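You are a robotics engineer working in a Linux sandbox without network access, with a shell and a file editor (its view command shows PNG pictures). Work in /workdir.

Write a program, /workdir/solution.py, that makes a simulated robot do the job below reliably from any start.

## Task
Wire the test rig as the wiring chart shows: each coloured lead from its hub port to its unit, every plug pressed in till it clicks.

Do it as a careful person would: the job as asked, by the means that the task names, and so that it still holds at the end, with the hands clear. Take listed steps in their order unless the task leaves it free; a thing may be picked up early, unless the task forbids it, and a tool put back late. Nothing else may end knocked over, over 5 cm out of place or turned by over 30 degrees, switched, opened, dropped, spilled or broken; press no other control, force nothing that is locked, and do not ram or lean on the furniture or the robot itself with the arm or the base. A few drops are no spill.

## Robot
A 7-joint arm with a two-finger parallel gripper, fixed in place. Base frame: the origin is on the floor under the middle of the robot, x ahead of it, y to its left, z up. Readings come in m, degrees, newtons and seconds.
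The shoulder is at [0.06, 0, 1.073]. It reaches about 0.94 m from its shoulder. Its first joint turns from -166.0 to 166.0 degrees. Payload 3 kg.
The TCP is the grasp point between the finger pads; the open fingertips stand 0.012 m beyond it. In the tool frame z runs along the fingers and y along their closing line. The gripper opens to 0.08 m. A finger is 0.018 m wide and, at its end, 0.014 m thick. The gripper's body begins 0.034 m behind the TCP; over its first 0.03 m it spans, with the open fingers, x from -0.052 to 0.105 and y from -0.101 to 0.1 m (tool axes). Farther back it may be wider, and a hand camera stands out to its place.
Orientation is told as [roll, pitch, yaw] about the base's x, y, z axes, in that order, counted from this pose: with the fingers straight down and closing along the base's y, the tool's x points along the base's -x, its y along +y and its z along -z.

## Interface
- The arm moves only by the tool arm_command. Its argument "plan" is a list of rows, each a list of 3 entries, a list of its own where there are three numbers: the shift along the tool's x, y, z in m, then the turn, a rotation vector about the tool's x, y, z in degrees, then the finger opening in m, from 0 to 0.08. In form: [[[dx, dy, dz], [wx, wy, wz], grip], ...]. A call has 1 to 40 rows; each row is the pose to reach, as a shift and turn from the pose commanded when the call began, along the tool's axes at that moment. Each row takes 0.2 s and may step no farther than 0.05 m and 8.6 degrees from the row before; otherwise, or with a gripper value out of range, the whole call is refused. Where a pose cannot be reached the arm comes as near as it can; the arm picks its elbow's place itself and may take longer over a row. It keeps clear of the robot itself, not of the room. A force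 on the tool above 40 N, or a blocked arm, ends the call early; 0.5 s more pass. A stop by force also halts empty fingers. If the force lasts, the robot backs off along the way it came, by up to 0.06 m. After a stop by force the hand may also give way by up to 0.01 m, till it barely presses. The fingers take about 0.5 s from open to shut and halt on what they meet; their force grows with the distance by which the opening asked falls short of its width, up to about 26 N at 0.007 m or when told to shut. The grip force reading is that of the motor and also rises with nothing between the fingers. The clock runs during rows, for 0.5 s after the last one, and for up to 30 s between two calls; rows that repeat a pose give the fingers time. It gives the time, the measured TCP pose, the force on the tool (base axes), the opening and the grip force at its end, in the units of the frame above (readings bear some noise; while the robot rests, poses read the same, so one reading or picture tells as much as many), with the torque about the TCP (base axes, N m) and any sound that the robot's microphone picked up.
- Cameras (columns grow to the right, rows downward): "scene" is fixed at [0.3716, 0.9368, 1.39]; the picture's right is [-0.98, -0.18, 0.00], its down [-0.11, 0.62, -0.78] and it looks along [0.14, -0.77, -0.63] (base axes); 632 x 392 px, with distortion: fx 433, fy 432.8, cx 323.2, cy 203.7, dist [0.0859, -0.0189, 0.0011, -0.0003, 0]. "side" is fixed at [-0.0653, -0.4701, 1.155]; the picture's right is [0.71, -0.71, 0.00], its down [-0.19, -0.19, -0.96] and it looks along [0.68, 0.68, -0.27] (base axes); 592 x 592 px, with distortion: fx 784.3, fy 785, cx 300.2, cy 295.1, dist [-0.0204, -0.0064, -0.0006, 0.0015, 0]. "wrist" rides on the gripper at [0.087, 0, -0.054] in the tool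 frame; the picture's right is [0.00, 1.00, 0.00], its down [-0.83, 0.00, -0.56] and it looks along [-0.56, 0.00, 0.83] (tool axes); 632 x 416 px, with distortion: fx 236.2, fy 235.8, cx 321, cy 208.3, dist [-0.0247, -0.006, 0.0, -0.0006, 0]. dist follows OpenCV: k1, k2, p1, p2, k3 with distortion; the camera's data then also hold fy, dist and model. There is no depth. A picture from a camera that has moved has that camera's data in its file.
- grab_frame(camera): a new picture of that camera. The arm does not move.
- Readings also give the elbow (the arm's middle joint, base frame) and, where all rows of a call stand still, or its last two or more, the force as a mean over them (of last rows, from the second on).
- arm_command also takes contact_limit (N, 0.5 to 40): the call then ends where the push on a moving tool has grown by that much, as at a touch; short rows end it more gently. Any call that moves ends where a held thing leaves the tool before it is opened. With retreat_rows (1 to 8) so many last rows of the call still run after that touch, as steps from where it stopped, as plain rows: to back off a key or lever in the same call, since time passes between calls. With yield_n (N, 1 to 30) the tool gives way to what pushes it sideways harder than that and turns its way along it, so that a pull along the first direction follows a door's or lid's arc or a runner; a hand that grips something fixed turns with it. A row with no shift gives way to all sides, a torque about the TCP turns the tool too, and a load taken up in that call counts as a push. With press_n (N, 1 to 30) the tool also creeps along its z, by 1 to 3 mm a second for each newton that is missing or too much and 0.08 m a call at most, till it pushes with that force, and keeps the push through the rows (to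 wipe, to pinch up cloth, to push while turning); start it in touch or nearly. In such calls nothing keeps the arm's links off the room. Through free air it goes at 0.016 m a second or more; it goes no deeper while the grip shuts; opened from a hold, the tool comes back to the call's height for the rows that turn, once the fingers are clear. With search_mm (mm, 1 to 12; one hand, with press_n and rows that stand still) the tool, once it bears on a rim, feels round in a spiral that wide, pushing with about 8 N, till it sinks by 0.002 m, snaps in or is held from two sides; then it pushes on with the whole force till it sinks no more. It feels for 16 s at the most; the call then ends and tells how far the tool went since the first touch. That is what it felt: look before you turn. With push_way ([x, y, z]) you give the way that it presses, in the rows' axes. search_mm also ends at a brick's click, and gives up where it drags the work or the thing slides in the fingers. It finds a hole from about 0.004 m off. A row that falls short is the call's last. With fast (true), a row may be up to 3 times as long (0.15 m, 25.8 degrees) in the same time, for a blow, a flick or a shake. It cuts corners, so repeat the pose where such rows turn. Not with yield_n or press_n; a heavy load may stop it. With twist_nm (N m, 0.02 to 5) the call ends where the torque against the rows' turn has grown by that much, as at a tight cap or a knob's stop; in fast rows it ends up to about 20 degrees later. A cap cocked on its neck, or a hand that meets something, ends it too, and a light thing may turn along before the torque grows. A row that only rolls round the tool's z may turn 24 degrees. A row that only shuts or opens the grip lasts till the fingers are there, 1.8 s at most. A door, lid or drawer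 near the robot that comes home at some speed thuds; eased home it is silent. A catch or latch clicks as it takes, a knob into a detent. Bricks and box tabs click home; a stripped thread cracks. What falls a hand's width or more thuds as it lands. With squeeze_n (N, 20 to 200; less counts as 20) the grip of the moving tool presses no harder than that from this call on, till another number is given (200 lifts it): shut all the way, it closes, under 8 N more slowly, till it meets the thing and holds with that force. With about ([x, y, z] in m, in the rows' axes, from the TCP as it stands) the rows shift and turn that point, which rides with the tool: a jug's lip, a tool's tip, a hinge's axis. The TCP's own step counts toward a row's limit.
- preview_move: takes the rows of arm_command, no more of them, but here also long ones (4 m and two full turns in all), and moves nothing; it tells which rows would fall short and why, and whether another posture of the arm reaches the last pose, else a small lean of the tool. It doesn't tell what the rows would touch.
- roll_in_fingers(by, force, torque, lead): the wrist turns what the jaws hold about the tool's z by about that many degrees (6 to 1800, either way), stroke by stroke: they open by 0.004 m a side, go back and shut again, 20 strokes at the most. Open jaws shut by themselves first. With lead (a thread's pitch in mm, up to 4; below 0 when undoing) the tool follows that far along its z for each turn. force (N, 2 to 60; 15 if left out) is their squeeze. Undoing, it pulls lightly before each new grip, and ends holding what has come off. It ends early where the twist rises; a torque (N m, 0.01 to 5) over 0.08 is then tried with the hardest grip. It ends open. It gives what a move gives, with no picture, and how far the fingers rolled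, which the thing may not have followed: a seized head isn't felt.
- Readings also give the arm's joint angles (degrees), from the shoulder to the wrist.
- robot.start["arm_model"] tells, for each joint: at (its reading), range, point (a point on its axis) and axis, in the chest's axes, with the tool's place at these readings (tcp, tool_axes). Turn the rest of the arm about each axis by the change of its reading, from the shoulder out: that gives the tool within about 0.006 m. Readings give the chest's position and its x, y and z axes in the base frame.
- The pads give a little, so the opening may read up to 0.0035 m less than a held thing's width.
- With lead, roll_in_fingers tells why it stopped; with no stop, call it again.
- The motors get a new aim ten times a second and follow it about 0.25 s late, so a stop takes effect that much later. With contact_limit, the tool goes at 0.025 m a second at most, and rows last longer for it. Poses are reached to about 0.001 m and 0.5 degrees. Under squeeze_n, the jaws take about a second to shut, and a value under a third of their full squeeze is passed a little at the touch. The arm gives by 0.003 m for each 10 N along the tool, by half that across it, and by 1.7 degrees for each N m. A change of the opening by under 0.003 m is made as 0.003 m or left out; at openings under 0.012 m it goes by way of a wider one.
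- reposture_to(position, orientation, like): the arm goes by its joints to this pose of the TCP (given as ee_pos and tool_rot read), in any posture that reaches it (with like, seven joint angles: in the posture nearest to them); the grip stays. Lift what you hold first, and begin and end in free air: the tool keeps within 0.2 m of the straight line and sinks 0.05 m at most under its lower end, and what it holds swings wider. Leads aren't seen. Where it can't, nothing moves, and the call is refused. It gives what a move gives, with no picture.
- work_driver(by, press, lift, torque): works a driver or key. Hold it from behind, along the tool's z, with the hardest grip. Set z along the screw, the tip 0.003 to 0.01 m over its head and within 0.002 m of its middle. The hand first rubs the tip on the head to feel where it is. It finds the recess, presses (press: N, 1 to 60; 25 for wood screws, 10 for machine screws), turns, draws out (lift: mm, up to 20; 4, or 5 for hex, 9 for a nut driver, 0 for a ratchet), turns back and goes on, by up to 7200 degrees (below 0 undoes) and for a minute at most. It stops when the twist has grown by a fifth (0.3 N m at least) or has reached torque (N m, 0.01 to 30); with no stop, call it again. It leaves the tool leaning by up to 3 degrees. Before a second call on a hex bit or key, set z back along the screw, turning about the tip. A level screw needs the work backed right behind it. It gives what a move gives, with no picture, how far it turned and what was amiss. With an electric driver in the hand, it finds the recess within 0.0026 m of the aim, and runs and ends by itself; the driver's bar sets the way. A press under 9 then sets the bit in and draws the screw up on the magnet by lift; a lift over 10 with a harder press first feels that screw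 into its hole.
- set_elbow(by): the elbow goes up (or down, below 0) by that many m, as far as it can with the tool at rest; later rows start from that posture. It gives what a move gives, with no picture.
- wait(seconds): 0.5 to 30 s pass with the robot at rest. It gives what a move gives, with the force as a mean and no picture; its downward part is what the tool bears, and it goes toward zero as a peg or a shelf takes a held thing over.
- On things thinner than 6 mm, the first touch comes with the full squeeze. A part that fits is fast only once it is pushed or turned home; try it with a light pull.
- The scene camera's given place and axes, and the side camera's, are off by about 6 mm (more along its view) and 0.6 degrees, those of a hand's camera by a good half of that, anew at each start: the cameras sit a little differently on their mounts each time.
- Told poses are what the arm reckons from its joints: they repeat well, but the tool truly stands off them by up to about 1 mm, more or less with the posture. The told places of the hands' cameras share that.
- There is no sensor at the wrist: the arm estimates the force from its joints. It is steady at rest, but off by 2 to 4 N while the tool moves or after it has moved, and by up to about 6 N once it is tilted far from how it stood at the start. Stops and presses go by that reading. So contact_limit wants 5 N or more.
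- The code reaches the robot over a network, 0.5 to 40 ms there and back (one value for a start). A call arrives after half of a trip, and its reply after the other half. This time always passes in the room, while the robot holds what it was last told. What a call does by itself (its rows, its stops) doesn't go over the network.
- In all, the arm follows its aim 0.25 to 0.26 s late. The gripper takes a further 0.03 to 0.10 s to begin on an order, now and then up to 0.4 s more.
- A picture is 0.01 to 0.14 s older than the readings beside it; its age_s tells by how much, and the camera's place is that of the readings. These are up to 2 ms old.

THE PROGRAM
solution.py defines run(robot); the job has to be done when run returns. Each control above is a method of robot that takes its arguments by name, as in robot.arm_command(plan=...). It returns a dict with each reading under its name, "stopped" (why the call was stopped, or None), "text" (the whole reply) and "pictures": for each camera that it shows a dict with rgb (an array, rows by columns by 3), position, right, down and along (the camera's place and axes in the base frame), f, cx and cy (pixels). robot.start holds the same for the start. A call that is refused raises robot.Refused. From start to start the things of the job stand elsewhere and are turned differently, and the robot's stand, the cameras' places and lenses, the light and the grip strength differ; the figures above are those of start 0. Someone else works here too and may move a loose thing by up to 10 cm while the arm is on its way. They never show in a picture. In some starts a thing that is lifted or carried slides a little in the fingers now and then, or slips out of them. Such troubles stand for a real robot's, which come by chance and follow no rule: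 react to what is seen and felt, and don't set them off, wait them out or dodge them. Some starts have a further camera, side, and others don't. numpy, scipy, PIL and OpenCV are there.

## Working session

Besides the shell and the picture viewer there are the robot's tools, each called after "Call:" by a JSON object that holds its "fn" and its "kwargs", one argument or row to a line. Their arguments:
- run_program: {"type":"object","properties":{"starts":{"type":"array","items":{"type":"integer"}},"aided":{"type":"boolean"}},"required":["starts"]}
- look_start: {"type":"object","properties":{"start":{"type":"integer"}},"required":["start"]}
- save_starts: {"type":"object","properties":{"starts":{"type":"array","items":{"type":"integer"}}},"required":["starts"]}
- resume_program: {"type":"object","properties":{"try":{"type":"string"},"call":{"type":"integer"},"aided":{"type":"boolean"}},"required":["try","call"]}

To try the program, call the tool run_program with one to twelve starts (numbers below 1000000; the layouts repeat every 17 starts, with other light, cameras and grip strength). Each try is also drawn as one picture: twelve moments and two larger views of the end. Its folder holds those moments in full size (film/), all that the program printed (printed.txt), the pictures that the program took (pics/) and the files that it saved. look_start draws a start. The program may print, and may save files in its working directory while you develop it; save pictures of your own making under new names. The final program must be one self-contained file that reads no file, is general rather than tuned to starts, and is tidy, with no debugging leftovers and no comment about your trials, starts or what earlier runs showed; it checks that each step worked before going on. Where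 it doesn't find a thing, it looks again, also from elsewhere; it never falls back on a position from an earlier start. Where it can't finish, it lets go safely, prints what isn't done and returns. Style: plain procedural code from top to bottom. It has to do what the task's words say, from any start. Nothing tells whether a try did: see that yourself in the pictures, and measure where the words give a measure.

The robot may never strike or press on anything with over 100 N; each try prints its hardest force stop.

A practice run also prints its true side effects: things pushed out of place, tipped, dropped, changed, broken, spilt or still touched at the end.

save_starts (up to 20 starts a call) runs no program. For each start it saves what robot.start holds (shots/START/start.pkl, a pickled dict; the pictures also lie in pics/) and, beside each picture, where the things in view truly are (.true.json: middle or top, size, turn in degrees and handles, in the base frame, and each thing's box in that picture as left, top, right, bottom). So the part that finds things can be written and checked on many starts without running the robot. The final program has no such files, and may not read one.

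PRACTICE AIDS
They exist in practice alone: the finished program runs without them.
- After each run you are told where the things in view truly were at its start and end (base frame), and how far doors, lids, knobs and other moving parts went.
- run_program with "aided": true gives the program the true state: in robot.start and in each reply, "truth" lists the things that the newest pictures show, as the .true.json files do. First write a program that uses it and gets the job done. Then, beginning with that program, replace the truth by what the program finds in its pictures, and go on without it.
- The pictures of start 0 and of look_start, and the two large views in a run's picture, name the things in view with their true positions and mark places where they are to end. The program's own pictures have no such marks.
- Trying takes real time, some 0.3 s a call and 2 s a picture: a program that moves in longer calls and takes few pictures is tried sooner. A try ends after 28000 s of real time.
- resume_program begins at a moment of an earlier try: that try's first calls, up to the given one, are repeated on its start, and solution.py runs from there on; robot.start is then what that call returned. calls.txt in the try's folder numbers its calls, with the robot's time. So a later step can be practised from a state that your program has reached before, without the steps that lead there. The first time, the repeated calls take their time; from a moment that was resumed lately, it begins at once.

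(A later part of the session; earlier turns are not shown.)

View /workdir/v/wrist1.png

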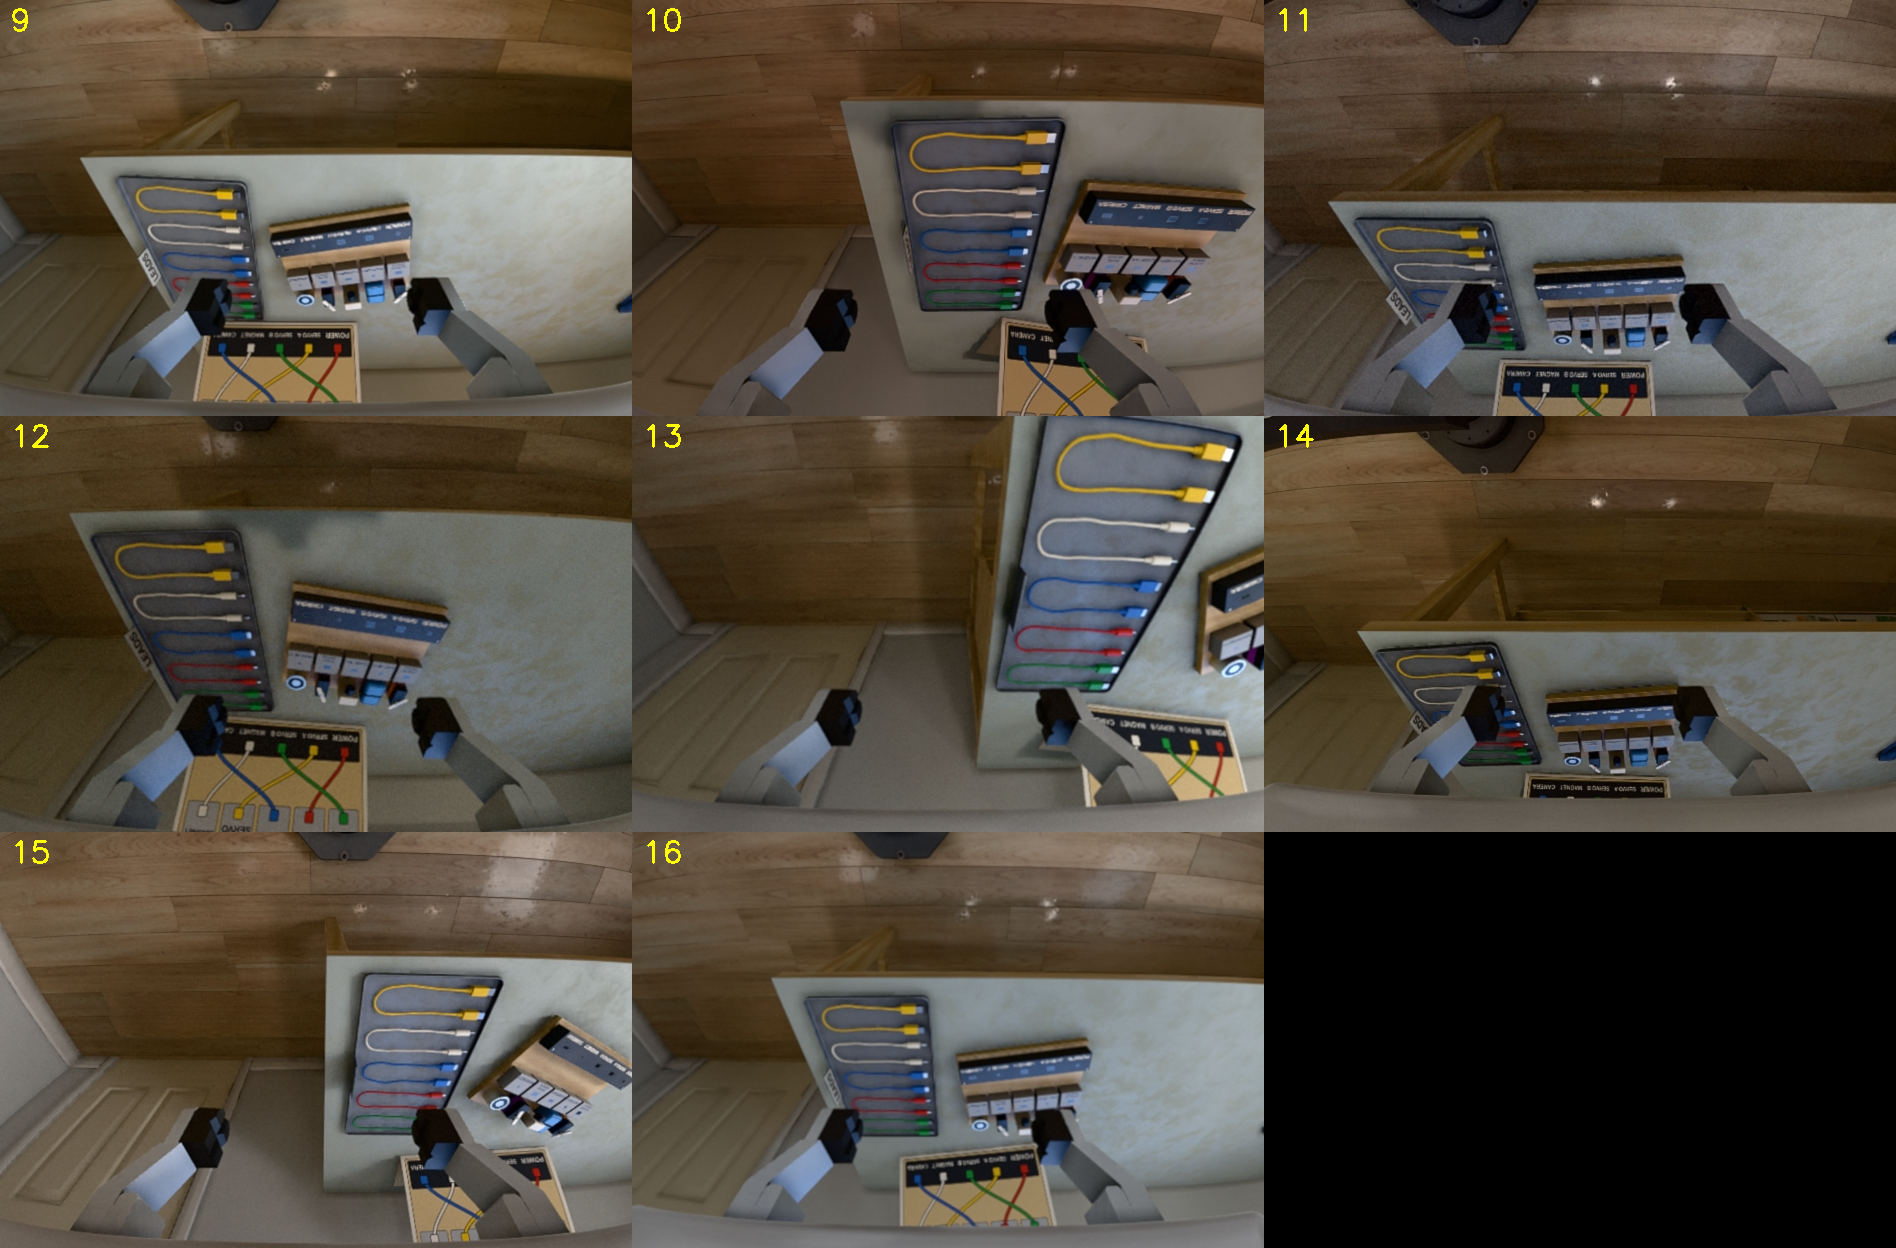

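View /workdir/v/side1.png

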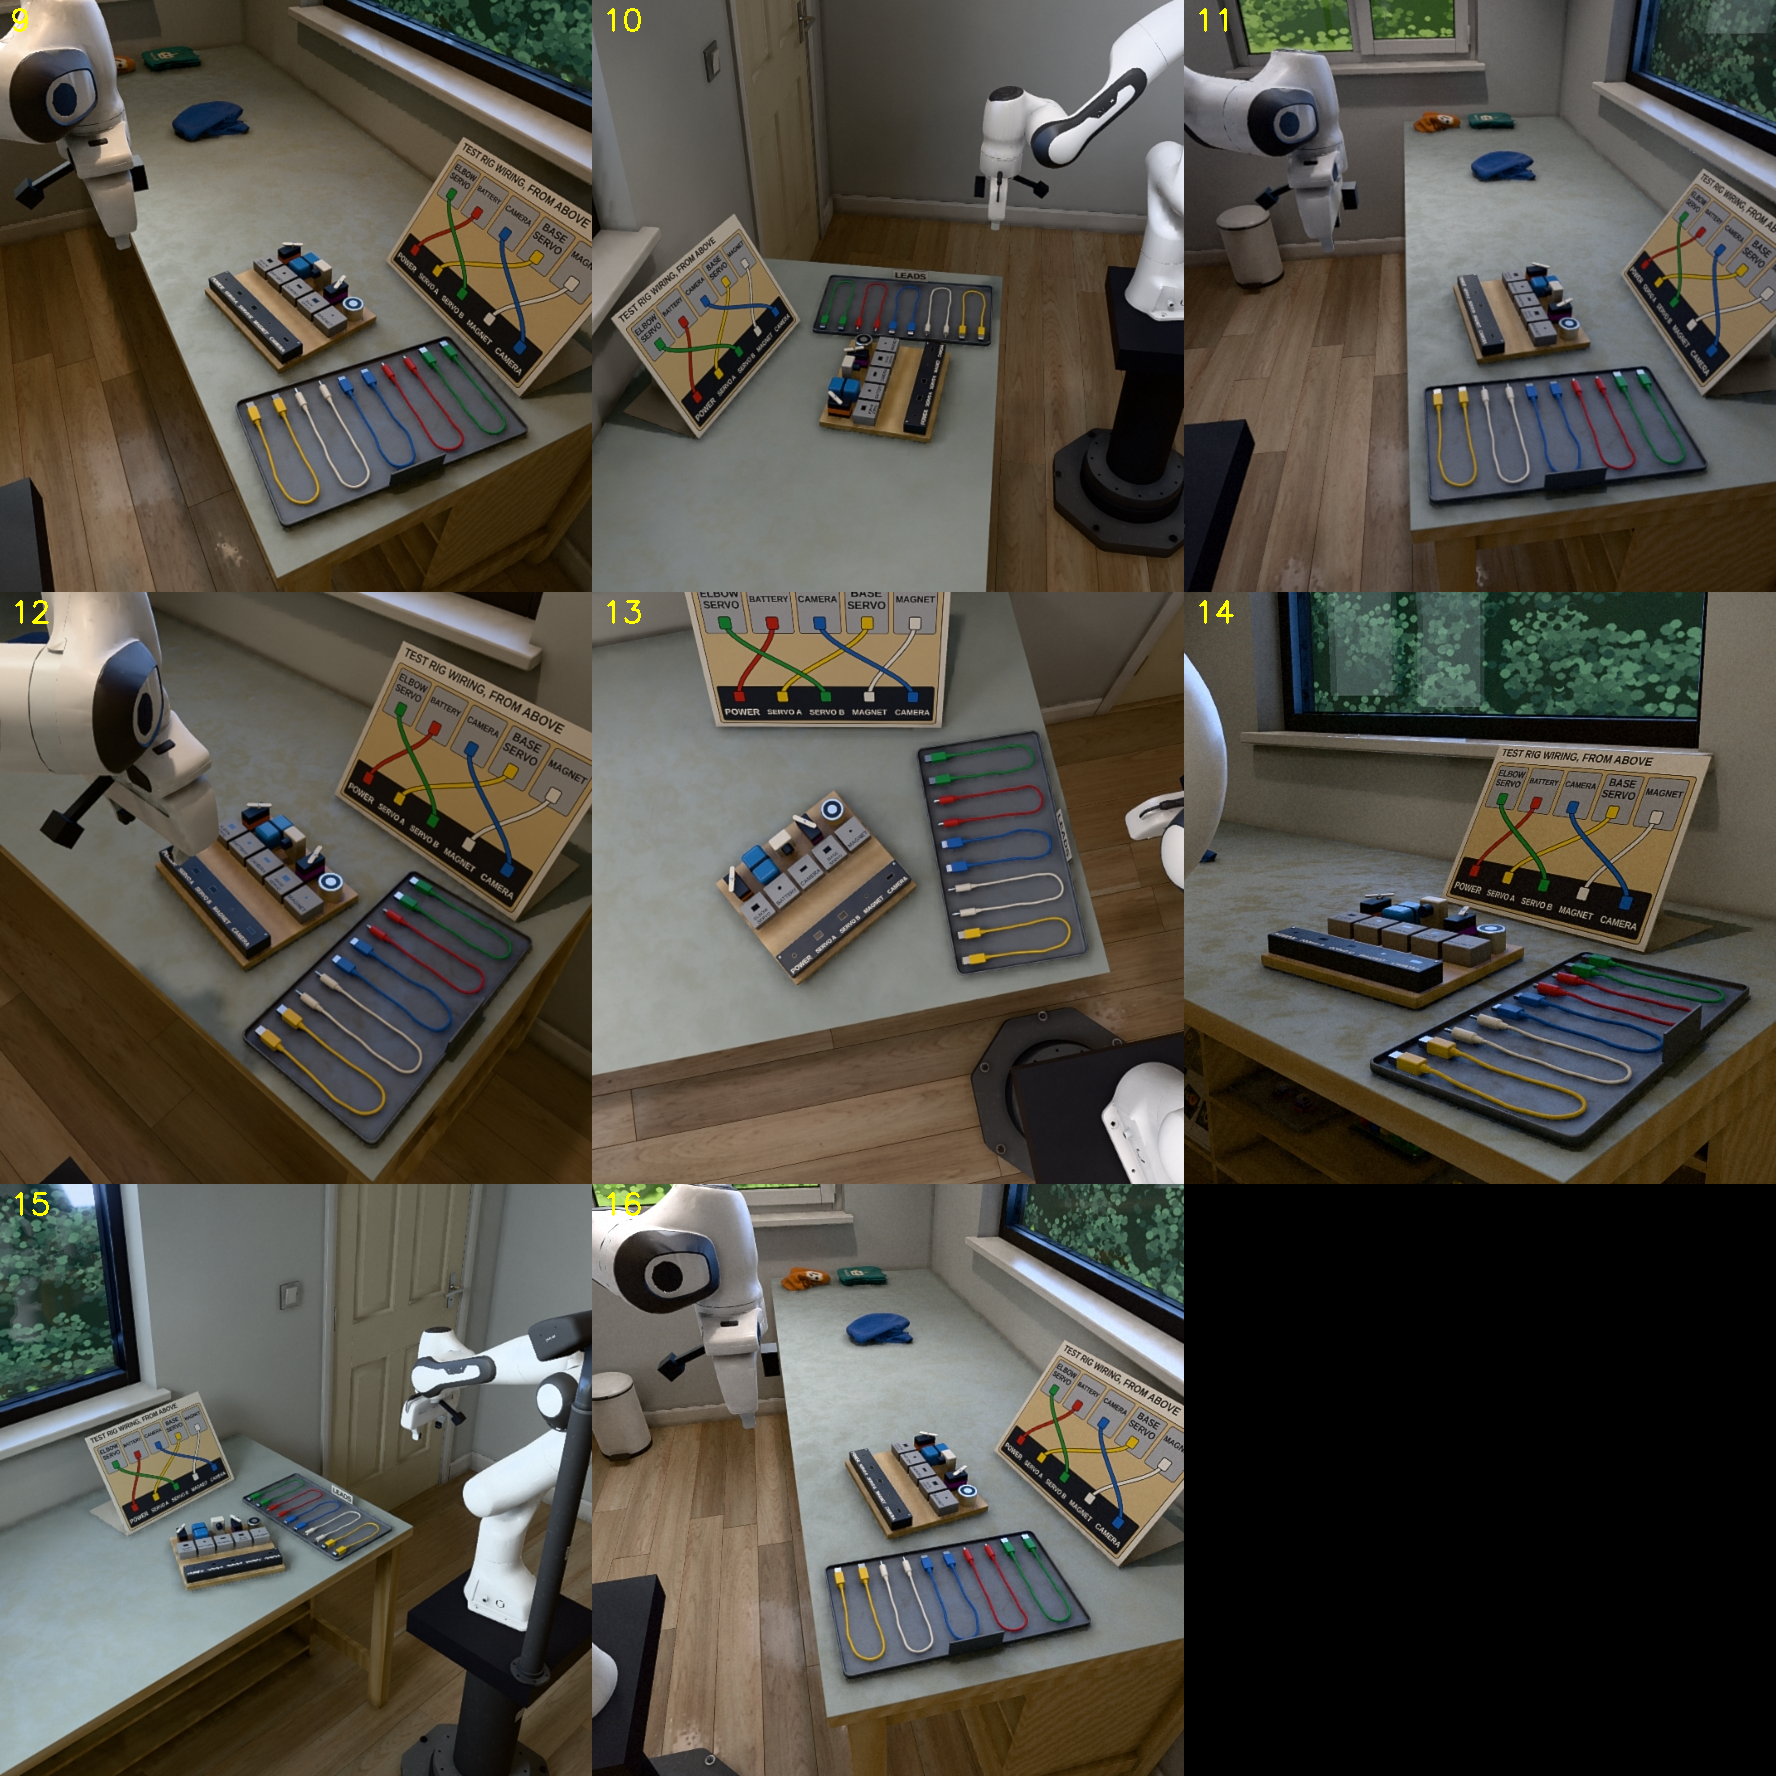

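```bash
cd /workdir; python3 -c "
import json
for i in range(17):
  seen={}
  for c in ('scene','wrist','side'):
    t=json.load(open(f'shots/{i}/pics/000_{c}.true.json'))
    for x in t['things']:
        if 'plug' not in x['name'] and ' lead' not in x['name']: seen[x['name']]=x
    if set(t)!={'time_s','things'}: print(t.keys())
  for k,v in seen.items(): 
     if k!='leads tray': print(i,v)
"; python3 -c "
import pickle
for i in (1,7,9):
  s=pickle.load(open(f'shots/{i}/start.pkl','rb'))
  print(s['arm_model'])
"
```

```text
9 {'name': 'test rig', 'centre': [0.669, 0.384, 0.785], 'size': [0.268, 0.23, 0.071], 'yaw': -79.0, 'tilt': 0, 'foot_top_z': [0.75, 0.821], 'box': [205, 242, 377, 374]}
11 {'name': 'test rig', 'centre': [0.675, 0.431, 0.785], 'size': [0.268, 0.23, 0.071], 'yaw': -85.0, 'tilt': 0, 'foot_top_z': [0.75, 0.821], 'box': [269, 262, 407, 365]}
12 {'name': 'test rig', 'centre': [0.631, 0.361, 0.785], 'size': [0.268, 0.23, 0.071], 'yaw': -100.0, 'tilt': 0, 'foot_top_z': [0.75, 0.821], 'box': [155, 210, 358, 379]}
{'at': [6.31, -7.55, 0.54, 129.01, 0.03, 58.58, 6.76], 'range': [[-164.0, 164.0], [-99.0, 99.0], [-164.0, 164.0], [6.0, 174.0], [-164.0, 164.0], [-33.0, 179.0], [-209.0, 119.0]], 'point': [[0.06, 0.0, 0.0], [0.06, 0.0, 0.0], [0.0187, -0.0046, 0.3133], [0.0999, 0.0052, 0.3241], [0.4679, 0.0492, 0.1941], [0.4679, 0.0492, 0.1941], [0.5552, 0.0595, 0.087]], 'axis': [[0.0, 0.0, 1.0], [-0.1098, 0.994, 0.0], [-0.1306, -0.0144, 0.9913], [-0.1191, 0.9929, -0.0012], [0.847, 0.101, -0.5219], [-0.1188, 0.9929, -0.0008], [-0.0006, -0.0009, -1.0]], 'slides': [False, False, False, False, False, False, False], 'tcp': [0.5552, 0.0595, -0.013], 'tool_axes': [[-1.0, -0.0011, 0.0006], [-0.0011, 1.0, -0.0009], [-0.0006, -0.0009, -1.0]]}
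{'at': [-53.61, -6.11, -2.41, 129.67, -0.39, 56.42, -55.78], 'range': [[-164.0, 164.0], [-99.0, 99.0], [-164.0, 164.0], [6.0, 174.0], [-164.0, 164.0], [-33.0, 179.0], [-209.0, 119.0]], 'point': [[0.06, 0.0, 0.0], [0.06, 0.0, 0.0], [0.0401, 0.0271, 0.3142], [0.0859, -0.041, 0.323], [0.2908, -0.3437, 0.1794], [0.2908, -0.3437, 0.1794], [0.3401, -0.4166, 0.0724]], 'axis': [[0.0, 0.0, 1.0], [0.805, 0.5932, 0.0], [-0.0631, 0.0856, 0.9943], [0.8291, 0.559, 0.0045], [0.4678, -0.6894, -0.553], [0.827, 0.5622, -0.0012], [-0.001, -0.0008, -1.0]], 'slides': [False, False, False, False, False, False, False], 'tcp': [0.34, -0.4167, -0.0276], 'tool_axes': [[-1.0, 0.0003, 0.001], [0.0003, 1.0, -0.0008], [-0.001, -0.0008, -1.0]]}
{'at': [45.49, -13.75, 0.15, 134.86, 0.14, 58.87, 45.58], 'range': [[-164.0, 164.0], [-99.0, 99.0], [-164.0, 164.0], [6.0, 174.0], [-164.0, 164.0], [-33.0, 179.0], [-209.0, 119.0]], 'point': [[0.06, 0.0, 0.0], [0.06, 0.0, 0.0], [0.0073, -0.0536, 0.3069], [0.0633, 0.0037, 0.3266], [0.3231, 0.2692, 0.1988], [0.3231, 0.2692, 0.1988], [0.3846, 0.3321, 0.0918]], 'axis': [[0.0, 0.0, 1.0], [-0.7131, 0.7011, 0.0], [-0.1667, -0.1696, 0.9713], [-0.7149, 0.6992, -0.0006], [0.5989, 0.6119, -0.5166], [-0.714, 0.7001, 0.0014], [-0.0008, 0.0013, -1.0]], 'slides': [False, False, False, False, False, False, False], 'tcp': [0.3846, 0.3323, -0.0082], 'tool_axes': [[-1.0, 0.0002, 0.0008], [0.0002, 1.0, 0.0013], [-0.0008, 0.0013, -1.0]]}
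```

Call:
{"fn": "look_start", "kwargs": {
  "start": 12
}}

```text
time_s: 0.0
ee_pos: [0.422, 0.2926, 1.0623]
tool_rot: [0.0, 0.0, 0.0]
contact_force: [0.0, 0.0, 0.0]
wrist_torque: [0.0, 0.0, 0.0]
gripper_width: 0.0801
grasp_force: 0.0
joint angles: [37.6, -13.4, 1.3, 134.9, 0.4, 58.5, 38.6]
elbow: [0.0639, 0.0059, 1.4]
chest position: [-0.0001, -0.0, 1.073]
chest axes: [[1.0, 0.0, 0.0], [0.0, 1.0, 0.0], [0.0, 0.0, 1.0]]
pictures: runs/002_start12/pics/000_scene.png, runs/002_start12/pics/000_wrist.png, runs/002_start12/pics/000_side.png
```

```bash
cd /workdir; python3 -c "
import cv2,numpy as np
a=cv2.imread('shots/13/pics/000_side.png')[180:420,100:500]
b=cv2.imread('shots/14/pics/000_side.png')[280:560,50:450]
cv2.imwrite('v/a.png',np.vstack([cv2.resize(x,None,fx=3.5,fy=3.5,interpolation=cv2.INTER_CUBIC) for x in (a,b)]))
"
```

```text
(no output)
```

View /workdir/v/a.png

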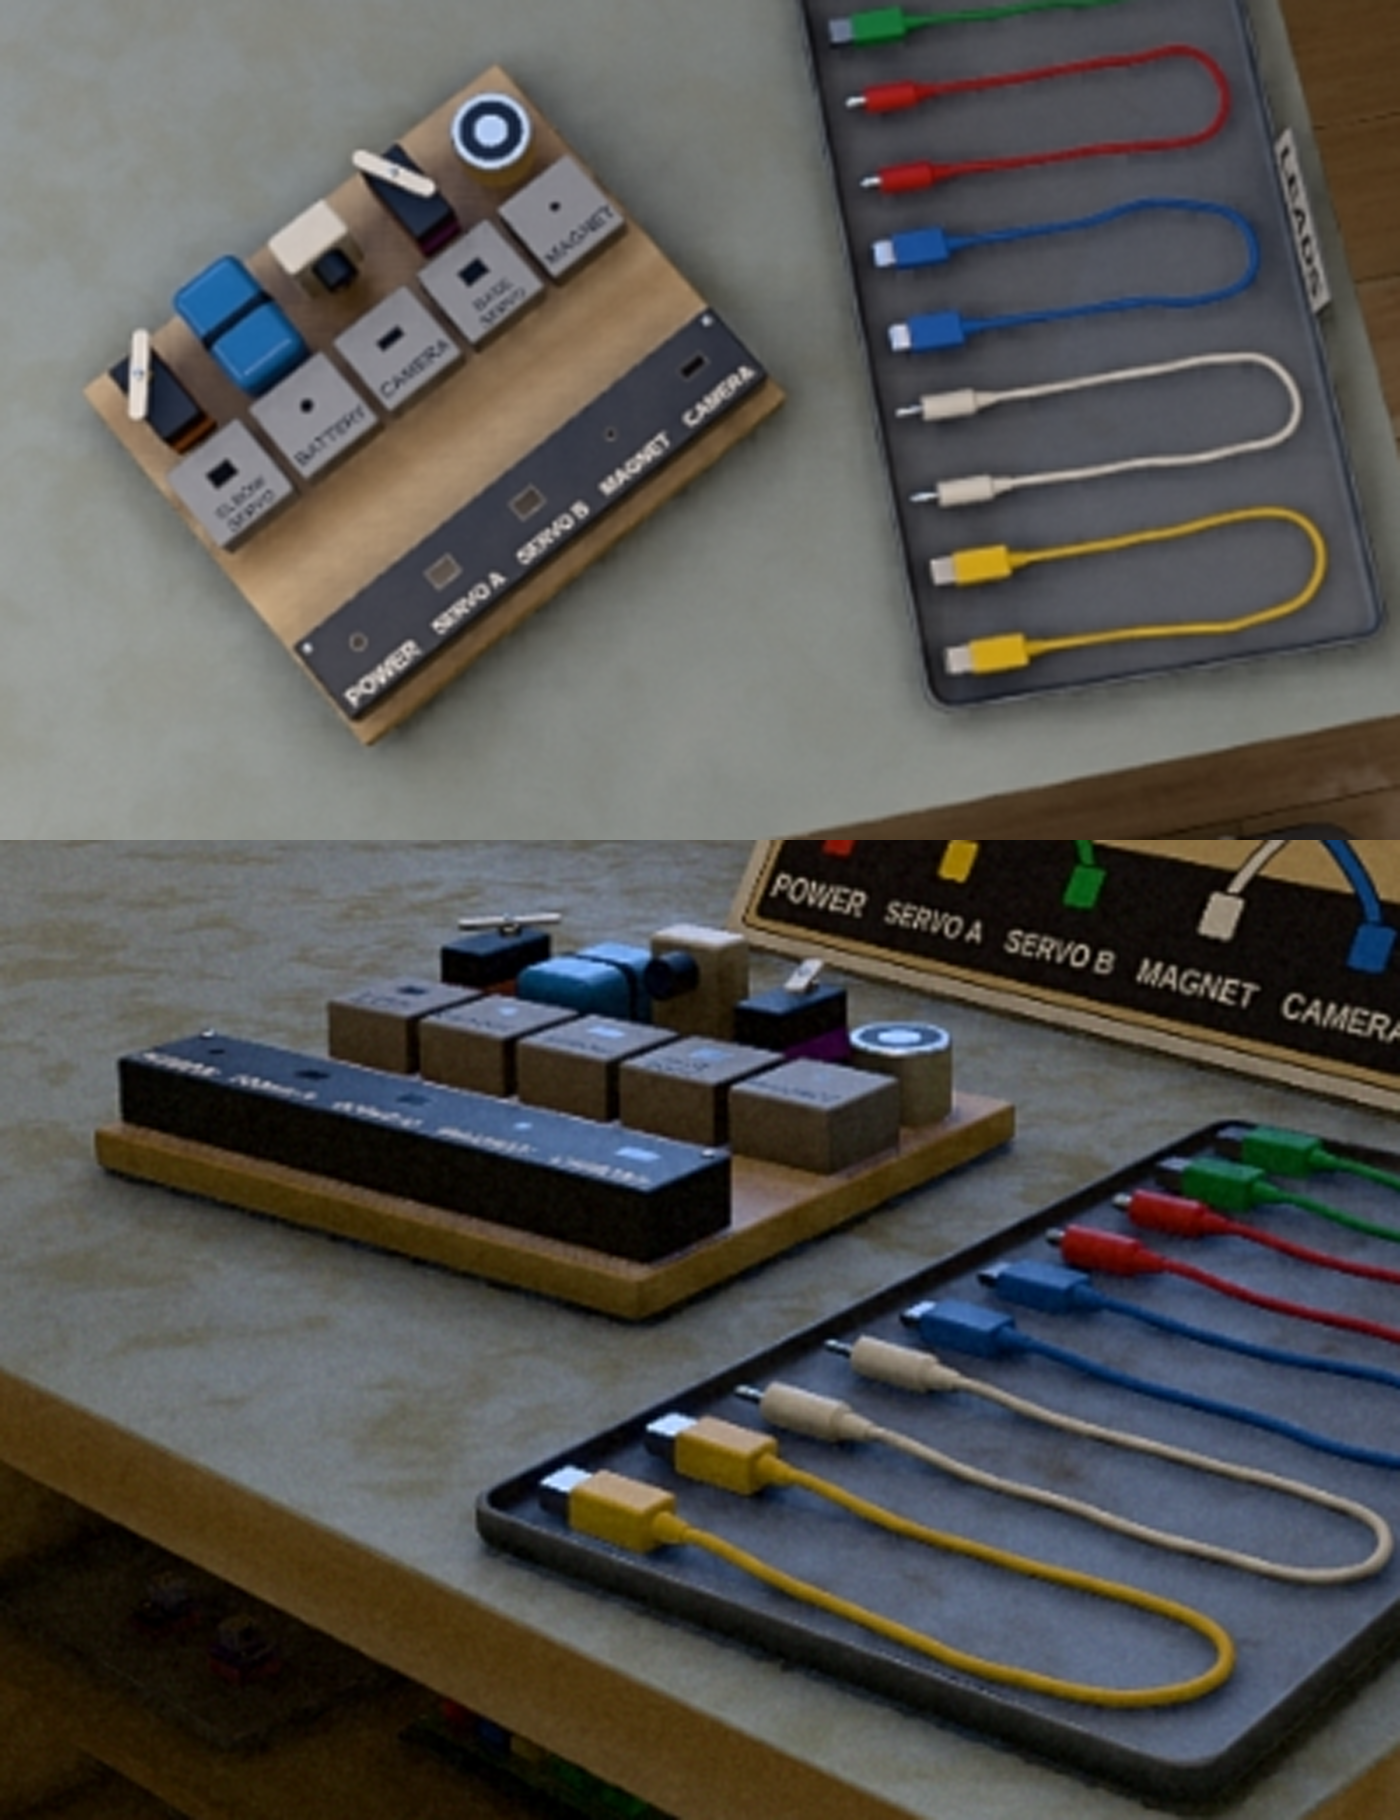

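```bash
cd /workdir; mkdir -p dev; cat > dev/lib0.py <<'EOF'
import time, pickle, os
import numpy as np, cv2
from scipy.spatial.transform import Rotation as Rot
np.set_printoptions(precision=4, suppress=True, linewidth=160)
DOWN = np.diag([-1.0, 1.0, -1.0])
S = {}
def rz(a): return Rot.from_euler('z', a, degrees=True).as_matrix()
def ry(a): return Rot.from_euler('y', a, degrees=True).as_matrix()
def rx(a): return Rot.from_euler('x', a, degrees=True).as_matrix()
def tool(yaw, lean=0):
    # lean>0: fingers point along heading yaw (camera side goes down)
    return rz(yaw) @ ry(-lean) @ DOWN
def pose(r=None):
    r = r or S['r']
    return np.array(r['ee_pos']), Rot.from_euler('xyz', r['tool_rot'], degrees=True).as_matrix() @ DOWN
def init(robot):
    S['robot'] = robot; S['r'] = robot.start; S['p'], S['R'] = pose(); S['g'] = 0.0 if robot.start['grasp_force']>8 else min(0.08, robot.start['gripper_width']); S['n'] = 0
def brief(tag=''):
    r = S['r']
    print(tag, 't', r['time_s'], r['ee_pos'], r['tool_rot'], 'F', r['contact_force'], 'T', r['wrist_torque'], 'w', r['gripper_width'], r['grasp_force'], 'q', r['joint angles'], 'STOP' if r['stopped'] else '', r['stopped'] or '',
      {k: v for k, v in r.items() if k not in ('time_s','ee_pos','tool_rot','contact_force','wrist_torque','gripper_width','grasp_force','joint angles','stopped','text','pictures','truth','elbow','chest position','chest axes','arm_model')})
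def move(p=None, R=None, g=None, step=0.03, ang=7, hold=0, **kw):
    p0, R0 = S['p'], S['R']
    p = p0 if p is None else np.array(p, float); R = R0 if R is None else R
    g = S['g'] if g is None else g
    d = R0.T @ (p - p0); w = Rot.from_matrix(R0.T @ R).as_rotvec(degrees=True)
    n = int(max(1, np.ceil(np.linalg.norm(d) / step), np.ceil(np.linalg.norm(w) / ang)))
    n = min(n, 40 - hold)
    plan = [[list(map(float, d * k / n)), list(map(float, w * k / n)), float(g)] for k in range(1, n + 1)]
    plan += [plan[-1]] * hold
    r = S['robot'].arm_command(plan=plan, **kw)
    S['r'] = r; S['g'] = g
    if r['stopped'] or 'press_n' in kw or 'yield_n' in kw: S['p'], S['R'] = pose()
    else: S['p'], S['R'] = p, R
    return r
def snap(tag, cams=('wrist',)):
    out = {}
    for c in cams:
        r = S['robot'].grab_frame(camera=c)
        out[c] = dict(r['pictures'][c])
        d = {k: v for k, v in r.items() if k != 'pictures'}; d['pic'] = out[c]
        pickle.dump(d, open(f'k_{tag}_{c}.pkl', 'wb'))
        S['truth'] = r.get('truth')
    return out
EOF
cat > dev/e1.py <<'EOF'
def run(robot):
    init(robot)
    print(os.getcwd(), robot.start.get('truth'))
    t=time.time()
    r=move([0.62,0.36,0.98], tool(0,-25)); print(time.time()-t, r['text'], list(r.keys()), type(r['pictures']), list(r['pictures'].keys()))
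    t=time.time(); snap('a'); print(time.time()-t, S['truth'])
    move([0.64,0.36,0.88], tool(-10,-25)); brief(); snap('b',('wrist','scene','side'))
    move([0.61,0.43,0.85], tool(-10,-15)); brief(); snap('c')
    move([0.59,0.30,0.85], tool(-10,-15)); brief(); snap('d')
    move([0.68,0.42,0.85], tool(-10,-15)); brief(); snap('e')
    move([0.66,0.29,0.85], tool(-10,-15)); brief(); snap('f')
    move([0.5,0.15,0.88], tool(90,0)); brief(); snap('g')
    move([0.46,0.17,0.80], tool(90,0)); brief(); snap('h')
    move([0.58,0.17,0.80], tool(90,0)); brief(); snap('i')
    move([0.5,0.15,0.9], tool(0,0)); brief();
    move([0.46,0.12,0.85], tool(-90,0)); brief(); 
    move([0.46,0.12,0.79], tool(-90,0)); brief(); snap('j')
    move([0.46,0.12,0.9], tool(-90,0)); brief(); 
    move([0.55,0.55,1.15], tool(0,0)); brief(); snap('k',('scene',))
    move([0.40,0.10,1.2], tool(-45,0),g=0.015); brief(); snap('l',('side','wrist'))
EOF
cat dev/lib0.py dev/e1.py > solution.py
```

```text
(no output)
```

Call:
{"fn": "run_program", "kwargs": {
  "starts": [12],
  "aided": true
}}

```text
start 12: the program ran to its end; ended at 33 s after 30 calls; force stops 0; side effects: none; picture: runs/003_start12/film.png
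truly, at the start (base frame, m): red lead middle [0.709, 0.041, 0.757]; red plug middle [0.729, 0.142, 0.76], turned -179.0 degrees; red plug middle [0.685, 0.141, 0.76], turned -179.0 degrees; yellow lead middle [0.463, 0.037, 0.757]; yellow plug middle [0.483, 0.139, 0.76], turned -179.0 degrees; yellow plug middle [0.439, 0.138, 0.76], turned -179.0 degrees; green lead middle [0.791, 0.042, 0.757]; green plug middle [0.811, 0.145, 0.76], turned -179.0 degrees; green plug middle [0.767, 0.144, 0.76], turned -179.0 degrees; white lead middle [0.545, 0.038, 0.757]; white plug middle [0.565, 0.141, 0.76], turned -179.0 degrees; white plug middle [0.521, 0.14, 0.76], turned -179.0 degrees; blue lead middle [0.626, 0.04, 0.757]; blue plug middle [0.647, 0.14, 0.759], turned -179.0 degrees; blue plug middle [0.603, 0.139, 0.759], turned -179.0 degrees; test rig middle [0.631, 0.361, 0.785], turned -100.0 degrees
truly, at the end (base frame, m): red lead middle [0.709, 0.041, 0.757]; red plug middle [0.729, 0.142, 0.76], turned -179.0 degrees; red plug middle [0.685, 0.141, 0.76], turned -179.0 degrees; yellow lead middle [0.463, 0.037, 0.757]; yellow plug middle [0.483, 0.139, 0.76], turned -179.0 degrees; yellow plug middle [0.439, 0.138, 0.76], turned -179.0 degrees; green lead middle [0.791, 0.042, 0.757]; green plug middle [0.811, 0.145, 0.76], turned -179.0 degrees; green plug middle [0.767, 0.144, 0.76], turned -179.0 degrees; white lead middle [0.545, 0.038, 0.757]; white plug middle [0.565, 0.141, 0.76], turned -179.0 degrees; white plug middle [0.521, 0.14, 0.76], turned -179.0 degrees; blue lead middle [0.626, 0.04, 0.757]; blue plug middle [0.647, 0.14, 0.759], turned -179.0 degrees; blue plug middle [0.603, 0.139, 0.759], turned -179.0 degrees
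, -0.02] w 0.0801 0.0 q [31.6, 33.3, -4.7, 103.4, 14.2, 56.1, 28.0]   {"joints allow a turn about the tool's z of": [100.0, -280.0]}
 t 8.2 [0.6801, 0.4202, 0.8508] [0.0, 14.9, -9.9] F [-0.1, -0.6, 1.8] T [0.32, -0.15, -0.14] w 0.0801 0.0 q [33.1, 62.0, -2.7, 51.9, 12.4, 77.8, 37.6]   {"joints allow a turn about the tool's z of": [90.0, -260.0]}
 t 9.8 [0.6595, 0.2902, 0.8496] [0.3, 15.0, -9.8] F [0.1, 1.1, 0.7] T [-0.01, -0.04, -0.04] w 0.0801 0.1 q [27.3, 42.8, -4.4, 86.5, 12.7, 63.8, 26.6]   {"joints allow a turn about the tool's z of": [100.0, -260.0]}
 t 13.5 [0.5002, 0.1499, 0.8797] [-0.1, -0.2, 90.1] F [1.8, 0.2, 0.5] T [-0.01, 0.2, -0.09] w 0.0801 0.0 q [14.6, 5.8, 4.0, 144.4, -0.6, 29.6, -71.0]   {"joints allow a turn about the tool's z of": [190.0, -140.0]}
 t 14.8 [0.4591, 0.17, 0.7992] [-0.1, -0.1, 90.0] F [0.2, 0.7, 1.9] T [0.05, -0.08, -0.17] w 0.0801 0.1 q [18.1, 15.8, 4.1, 149.0, -4.1, 15.2, -64.0]   {"joints allow a turn about the tool's z of": [230.0, -190.0]}
 t 16.2 [0.5802, 0.1703, 0.7997] [0.2, -0.1, 90.0] F [-0.9, 0.0, 0.6] T [-0.02, -0.16, -0.12] w 0.0801 0.0 q [13.6, 27.3, 4.2, 126.9, -4.0, 26.1, -69.2]   {"joints allow a turn about the tool's z of": [230.0, -180.0]}
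 t 19.3 [0.4997, 0.1502, 0.8997] [0.2, 0.1, 0.0] F [0.7, 0.5, -1.4] T [0.02, 0.04, -0.14] w 0.0801 0.1 q [27.2, 3.0, -8.3, 144.1, 1.2, 33.0, 17.9]   {"joints allow a turn about the tool's z of": [100.0, -220.0]}
 t 22.4 [0.4602, 0.12, 0.8496] [-0.2, 0.0, -90.1] F [1.2, 1.4, 0.9] T [-0.06, 0.02, -0.14] w 0.0801 0.1 q [29.5, 4.9, -12.3, 152.9, 2.9, 22.5, 104.7]   {"joints allow a turn about the tool's z of": [10.0, -320.0]}
 t 23.3 [0.4603, 0.1198, 0.7902] [-0.2, 0.0, -89.9] F [-0.4, 0.1, 1.1] T [0.21, -0.15, 0.07] w 0.0801 0.1 q [30.6, 16.4, -11.0, 151.1, 13.9, 13.3, 96.3]   {"joints allow a turn about the tool's z of": [60.0, -360.0]}
 t 24.7 [0.4597, 0.1201, 0.8998] [-0.2, 0.0, -89.9] F [0.7, 1.3, -0.6] T [-0.02, 0.16, -0.2] w 0.0801 0.1 q [34.7, -4.0, -18.4, 152.8, -2.4, 31.2, 108.3]   {"joints allow a turn about the tool's z of": [10.0, -320.0]}
 t 28.8 [0.5501, 0.5498, 1.1499] [-0.2, 0.0, -0.1] F [-0.3, 0.2, 0.4] T [0.17, -0.04, -0.1] w 0.0801 0.1 q [47.2, 40.8, 2.4, 46.7, -1.7, 92.7, 49.0]   {"joints allow a turn about the tool's z of": [70.0, -260.0]}
 t 32.7 [0.3997, 0.0998, 1.2001] [0.1, 0.1, -45.0] F [1.9, 0.6, 0.3] T [0.2, 0.25, -0.03] w 0.0148 0.1 q [32.1, -38.2, -11.6, 134.5, -7.1, 83.1, 68.7]   {"joints allow a turn about the tool's z of": [80.0, -340.0]}
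```

```bash
cd /workdir; ls runs/003_start12 runs/003_start12/pics; cut -c1-700 runs/003_start12/printed.txt | head -24; head -5 runs/003_start12/calls.txt | cut -c1-300
```

```text
runs/003_start12:
calls.txt
film
film.png
k_a_wrist.pkl
k_b_scene.pkl
k_b_side.pkl
k_b_wrist.pkl
k_c_wrist.pkl
k_d_wrist.pkl
k_e_wrist.pkl
k_f_wrist.pkl
k_g_wrist.pkl
k_h_wrist.pkl
k_i_wrist.pkl
k_j_wrist.pkl
k_k_scene.pkl
k_l_side.pkl
k_l_wrist.pkl
pics
printed.txt
solution.py

runs/003_start12/pics:
000_scene.json
000_scene.png
000_side.json
000_side.png
000_wrist.json
000_wrist.png
002_wrist.json
002_wrist.png
004_wrist.json
004_wrist.png
005_scene.json
005_scene.png
006_side.json
006_side.png
008_wrist.json
008_wrist.png
010_wrist.json
010_wrist.png
012_wrist.json
012_wrist.png
015_wrist.json
015_wrist.png
017_wrist.json
017_wrist.png
020_wrist.json
020_wrist.png
022_wrist.json
022_wrist.png
027_wrist.json
027_wrist.png
031_scene.json
031_scene.png
033_side.json
033_side.png
034_wrist.json
034_wrist.png
/workdir/runs/003_start12 [{'name': 'red lead', 'centre': [0.709, 0.041, 0.757], 'corners': [[0.685, 0.12, 0.76], [0.691, -0.024, 0.756], [0.728, -0.023, 0.756], [0.729, 0.121, 0.76]], 'top_z': 0.76}, {'name': 'red plug', 'centre': [0.729, 0.142, 0.76], 'size': [0.012, 0.012, 0.046], 'yaw': -179.0, 'tilt': 90, 'foot_top_z': [0.754, 0.766]}, {'name': 'red plug', 'centre': [0.685, 0.141, 0.76], 'size': [0.012, 0.012, 0.046], 'yaw': -179.0, 'tilt': 90, 'foot_top_z': [0.754, 0.766]}, {'name': 'yellow lead', 'centre': [0.463, 0.037, 0.757], 'corners': [[0.439, 0.115, 0.76], [0.449, -0.024, 0.756], [0.485, -0.022, 0.756], [0.483, 0.116, 0.76]], 'top_z': 0.761}, {'name': 'yellow plug', 'centre': [0
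1.1396942138671875 time_s: 2.2
ee_pos: [0.6199, 0.3604, 0.9801]
tool_rot: [-0.1, 25.0, 0.2]
contact_force: [-0.9, -0.4, 4.3]
wrist_torque: [0.14, -0.28, -0.14]
gripper_width: 0.0801
grasp_force: 0.1
joint angles: [29.5, 41.4, -0.6, 68.7, 12.1, 92.1, 26.8]
elbow: [0.2959, 0.133, 1.2549]
joints allow a turn about the tool's z of: [100.0, -250.0]
chest position: [-0.0001, -0.0, 1.073]
chest axes: [[1.0, 0.0, 0.0], [0.0, 1.0, 0.0], [0.0, 0.0, 1.0]] ['stopped', 'text', 'time_s', 'ee_pos', 'tool_rot', 'contact_force', 'wrist_torque', 'gripper_width', 'grasp_force', 'joint angles', 'elbow', "joints allow a turn about the tool's z of", 'chest position', 'chest axes', 'truth', 'pictures'] <class 'dict'> []
1.0033915042877197 [{'name': 'red lead', 'centre': [0.709, 0.041, 0.757], 'corners': [[0.685, 0.12, 0.76], [0.691, -0.024, 0.756], [0.728, -0.023, 0.756], [0.729, 0.121, 0.76]], 'top_z': 0.76}, {'name': 'red plug', 'centre': [0.729, 0.142, 0.76], 'size': [0.012, 0.012, 0.046], 'yaw': -179.0, 'tilt': 90, 'foot_top_z': [0.754, 0.766]}, {'name': 'red plug', 'centre': [0.685, 0.141, 0.76], 'size': [0.012, 0.012, 0.046], 'yaw': -179.0, 'tilt': 90, 'foot_top_z': [0.754, 0.766]}, {'name': 'yellow lead', 'centre': [0.463, 0.037, 0.757], 'corners': [[0.439, 0.115, 0.76], [0.449, -0.024, 0.756], [0.485, -0.022, 0.756], [0.483, 0.116, 0.76]], 'top_z': 0.761}, {'name': 'yellow plug', 'centre': [0.483, 0
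 t 3.7 [0.6404, 0.3601, 0.8804] [0.1, 24.9, -9.9] F [-0.1, -0.1, 3.3] T [0.09, -0.11, -0.18] w 0.0801 0.0 q [28.3, 49.2, -1.0, 70.3, 15.8, 81.1, 32.1]   {"joints allow a turn about the tool's z of": [90.0, -260.0]}
 t 4.9 [0.6103, 0.4297, 0.8506] [0.0, 15.0, -10.0] F [1.0, -0.9, 1.5] T [0.24, 0.2, -0.02] w 0.0801 0.1 q [36.6, 47.7, -1.5, 78.0, 12.9, 65.6, 38.9]   {"joints allow a turn about the tool's z of": [90.0, -270.0]}
 t 6.5 [0.5897, 0.3, 0.8497] [0.2, 14.9, -9.9] F [0.4, 0.4, 0.9] T [0.17, -0.05, -0.02] w 0.0801 0.0 q [31.6, 33.3, -4.7, 103.4, 14.2, 56.1, 28.0]   {"joints allow a turn about the tool's z of": [100.0, -280.0]}
 t 8.2 [0.6801, 0.4202, 0.8508] [0.0, 14.9, -9.9] F [-0.1, -0.6, 1.8] T [0.32, -0.15, -0.14] w 0.0801 0.0 q [33.1, 62.0, -2.7, 51.9, 12.4, 77.8, 37.6]   {"joints allow a turn about the tool's z of": [90.0, -260.0]}
 t 9.8 [0.6595, 0.2902, 0.8496] [0.3, 15.0, -9.8] F [0.1, 1.1, 0.7] T [-0.01, -0.04, -0.04] w 0.0801 0.1 q [27.3, 42.8, -4.4, 86.5, 12.7, 63.8, 26.6]   {"joints allow a turn about the tool's z of": [100.0, -260.0]}
 t 13.5 [0.5002, 0.1499, 0.8797] [-0.1, -0.2, 90.1] F [1.8, 0.2, 0.5] T [-0.01, 0.2, -0.09] w 0.0801 0.0 q [14.6, 5.8, 4.0, 144.4, -0.6, 29.6, -71.0]   {"joints allow a turn about the tool's z of": [190.0, -140.0]}
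 t 14.8 [0.4591, 0.17, 0.7992] [-0.1, -0.1, 90.0] F [0.2, 0.7, 1.9] T [0.05, -0.08, -0.17] w 0.0801 0.1 q [18.1, 15.8, 4.1, 149.0, -4.1, 15.2, -64.0]   {"joints allow a turn about the tool's z of": [230.0, -190.0]}
 t 16.2 [0.5802, 0.1703, 0.7997] [0.2, -0.1, 90.0] F [-0.9, 0.0, 0.6] T [-0.02, -0.16, -0.12] w 0.0801 0.0 q [13.6, 27.3, 4.2, 126.9, -4.0, 26.1, -69.2]   {"joints allow a turn about the tool's z of": [230.0, -180.0]}
 t 19.3 [0.4997, 0.1502, 0.8997] [0.2, 0.1, 0.0] F [0.7, 0.5, -1.4] T [0.02, 0.04, -0.14] w 0.0801 0.1 q [27.2, 3.0, -8.3, 144.1, 1.2, 33.0, 17.9]   {"joints allow a turn about the tool's z of": [100.0, -220.0]}
 t 22.4 [0.4602, 0.12, 0.8496] [-0.2, 0.0, -90.1] F [1.2, 1.4, 0.9] T [-0.06, 0.02, -0.14] w 0.0801 0.1 q [29.5, 4.9, -12.3, 152.9, 2.9, 22.5, 104.7]   {"joints allow a turn about the tool's z of": [10.0, -320.0]}
1 2.2 s arm_command
2 2.2 s grab_frame
3 3.7 s arm_command
4 3.7 s grab_frame
5 3.7 s grab_frame
```

```bash
cd /workdir; cat > dev/mont.py <<'EOF'
import sys,cv2,numpy as np,pickle
# usage: mont.py out cols scale files... (file[:x0,y0,x1,y1])
out,cols,sc=sys.argv[1],int(sys.argv[2]),float(sys.argv[3])
ims=[]
for f in sys.argv[4:]:
    crop=None
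    if ':' in f: f,c=f.split(':'); crop=list(map(int,c.split(',')))
    im=pickle.load(open(f,'rb'))['pic']['rgb'][:,:,::-1].copy() if f.endswith('pkl') else cv2.imread(f)
    if crop: im=im[crop[1]:crop[3],crop[0]:crop[2]]
    im=cv2.resize(im,None,fx=sc,fy=sc,interpolation=cv2.INTER_CUBIC if sc>=1 else cv2.INTER_AREA)
    cv2.putText(im,f.split('/')[-1][:-4],(4,14),0,0.5,(0,255,255),1)
    ims.append(im)
H=max(i.shape[0] for i in ims);W=max(i.shape[1] for i in ims)
rows=(len(ims)+cols-1)//cols
M=np.zeros((rows*H,cols*W,3),np.uint8)
for k,i in enumerate(ims): M[k//cols*H:k//cols*H+i.shape[0],k%cols*W:k%cols*W+i.shape[1]]=i
cv2.imwrite(out,M)
EOF
R=runs/003_start12; python3 dev/mont.py v/a.png 2 1.5 $R/k_{b,c,d,e,h,j}_wrist.pkl;  python3 dev/mont.py v/b.png 2 1.2 $R/k_{b_scene,k_scene,l_side,l_wrist}.pkl
```

```text
(no output)
```

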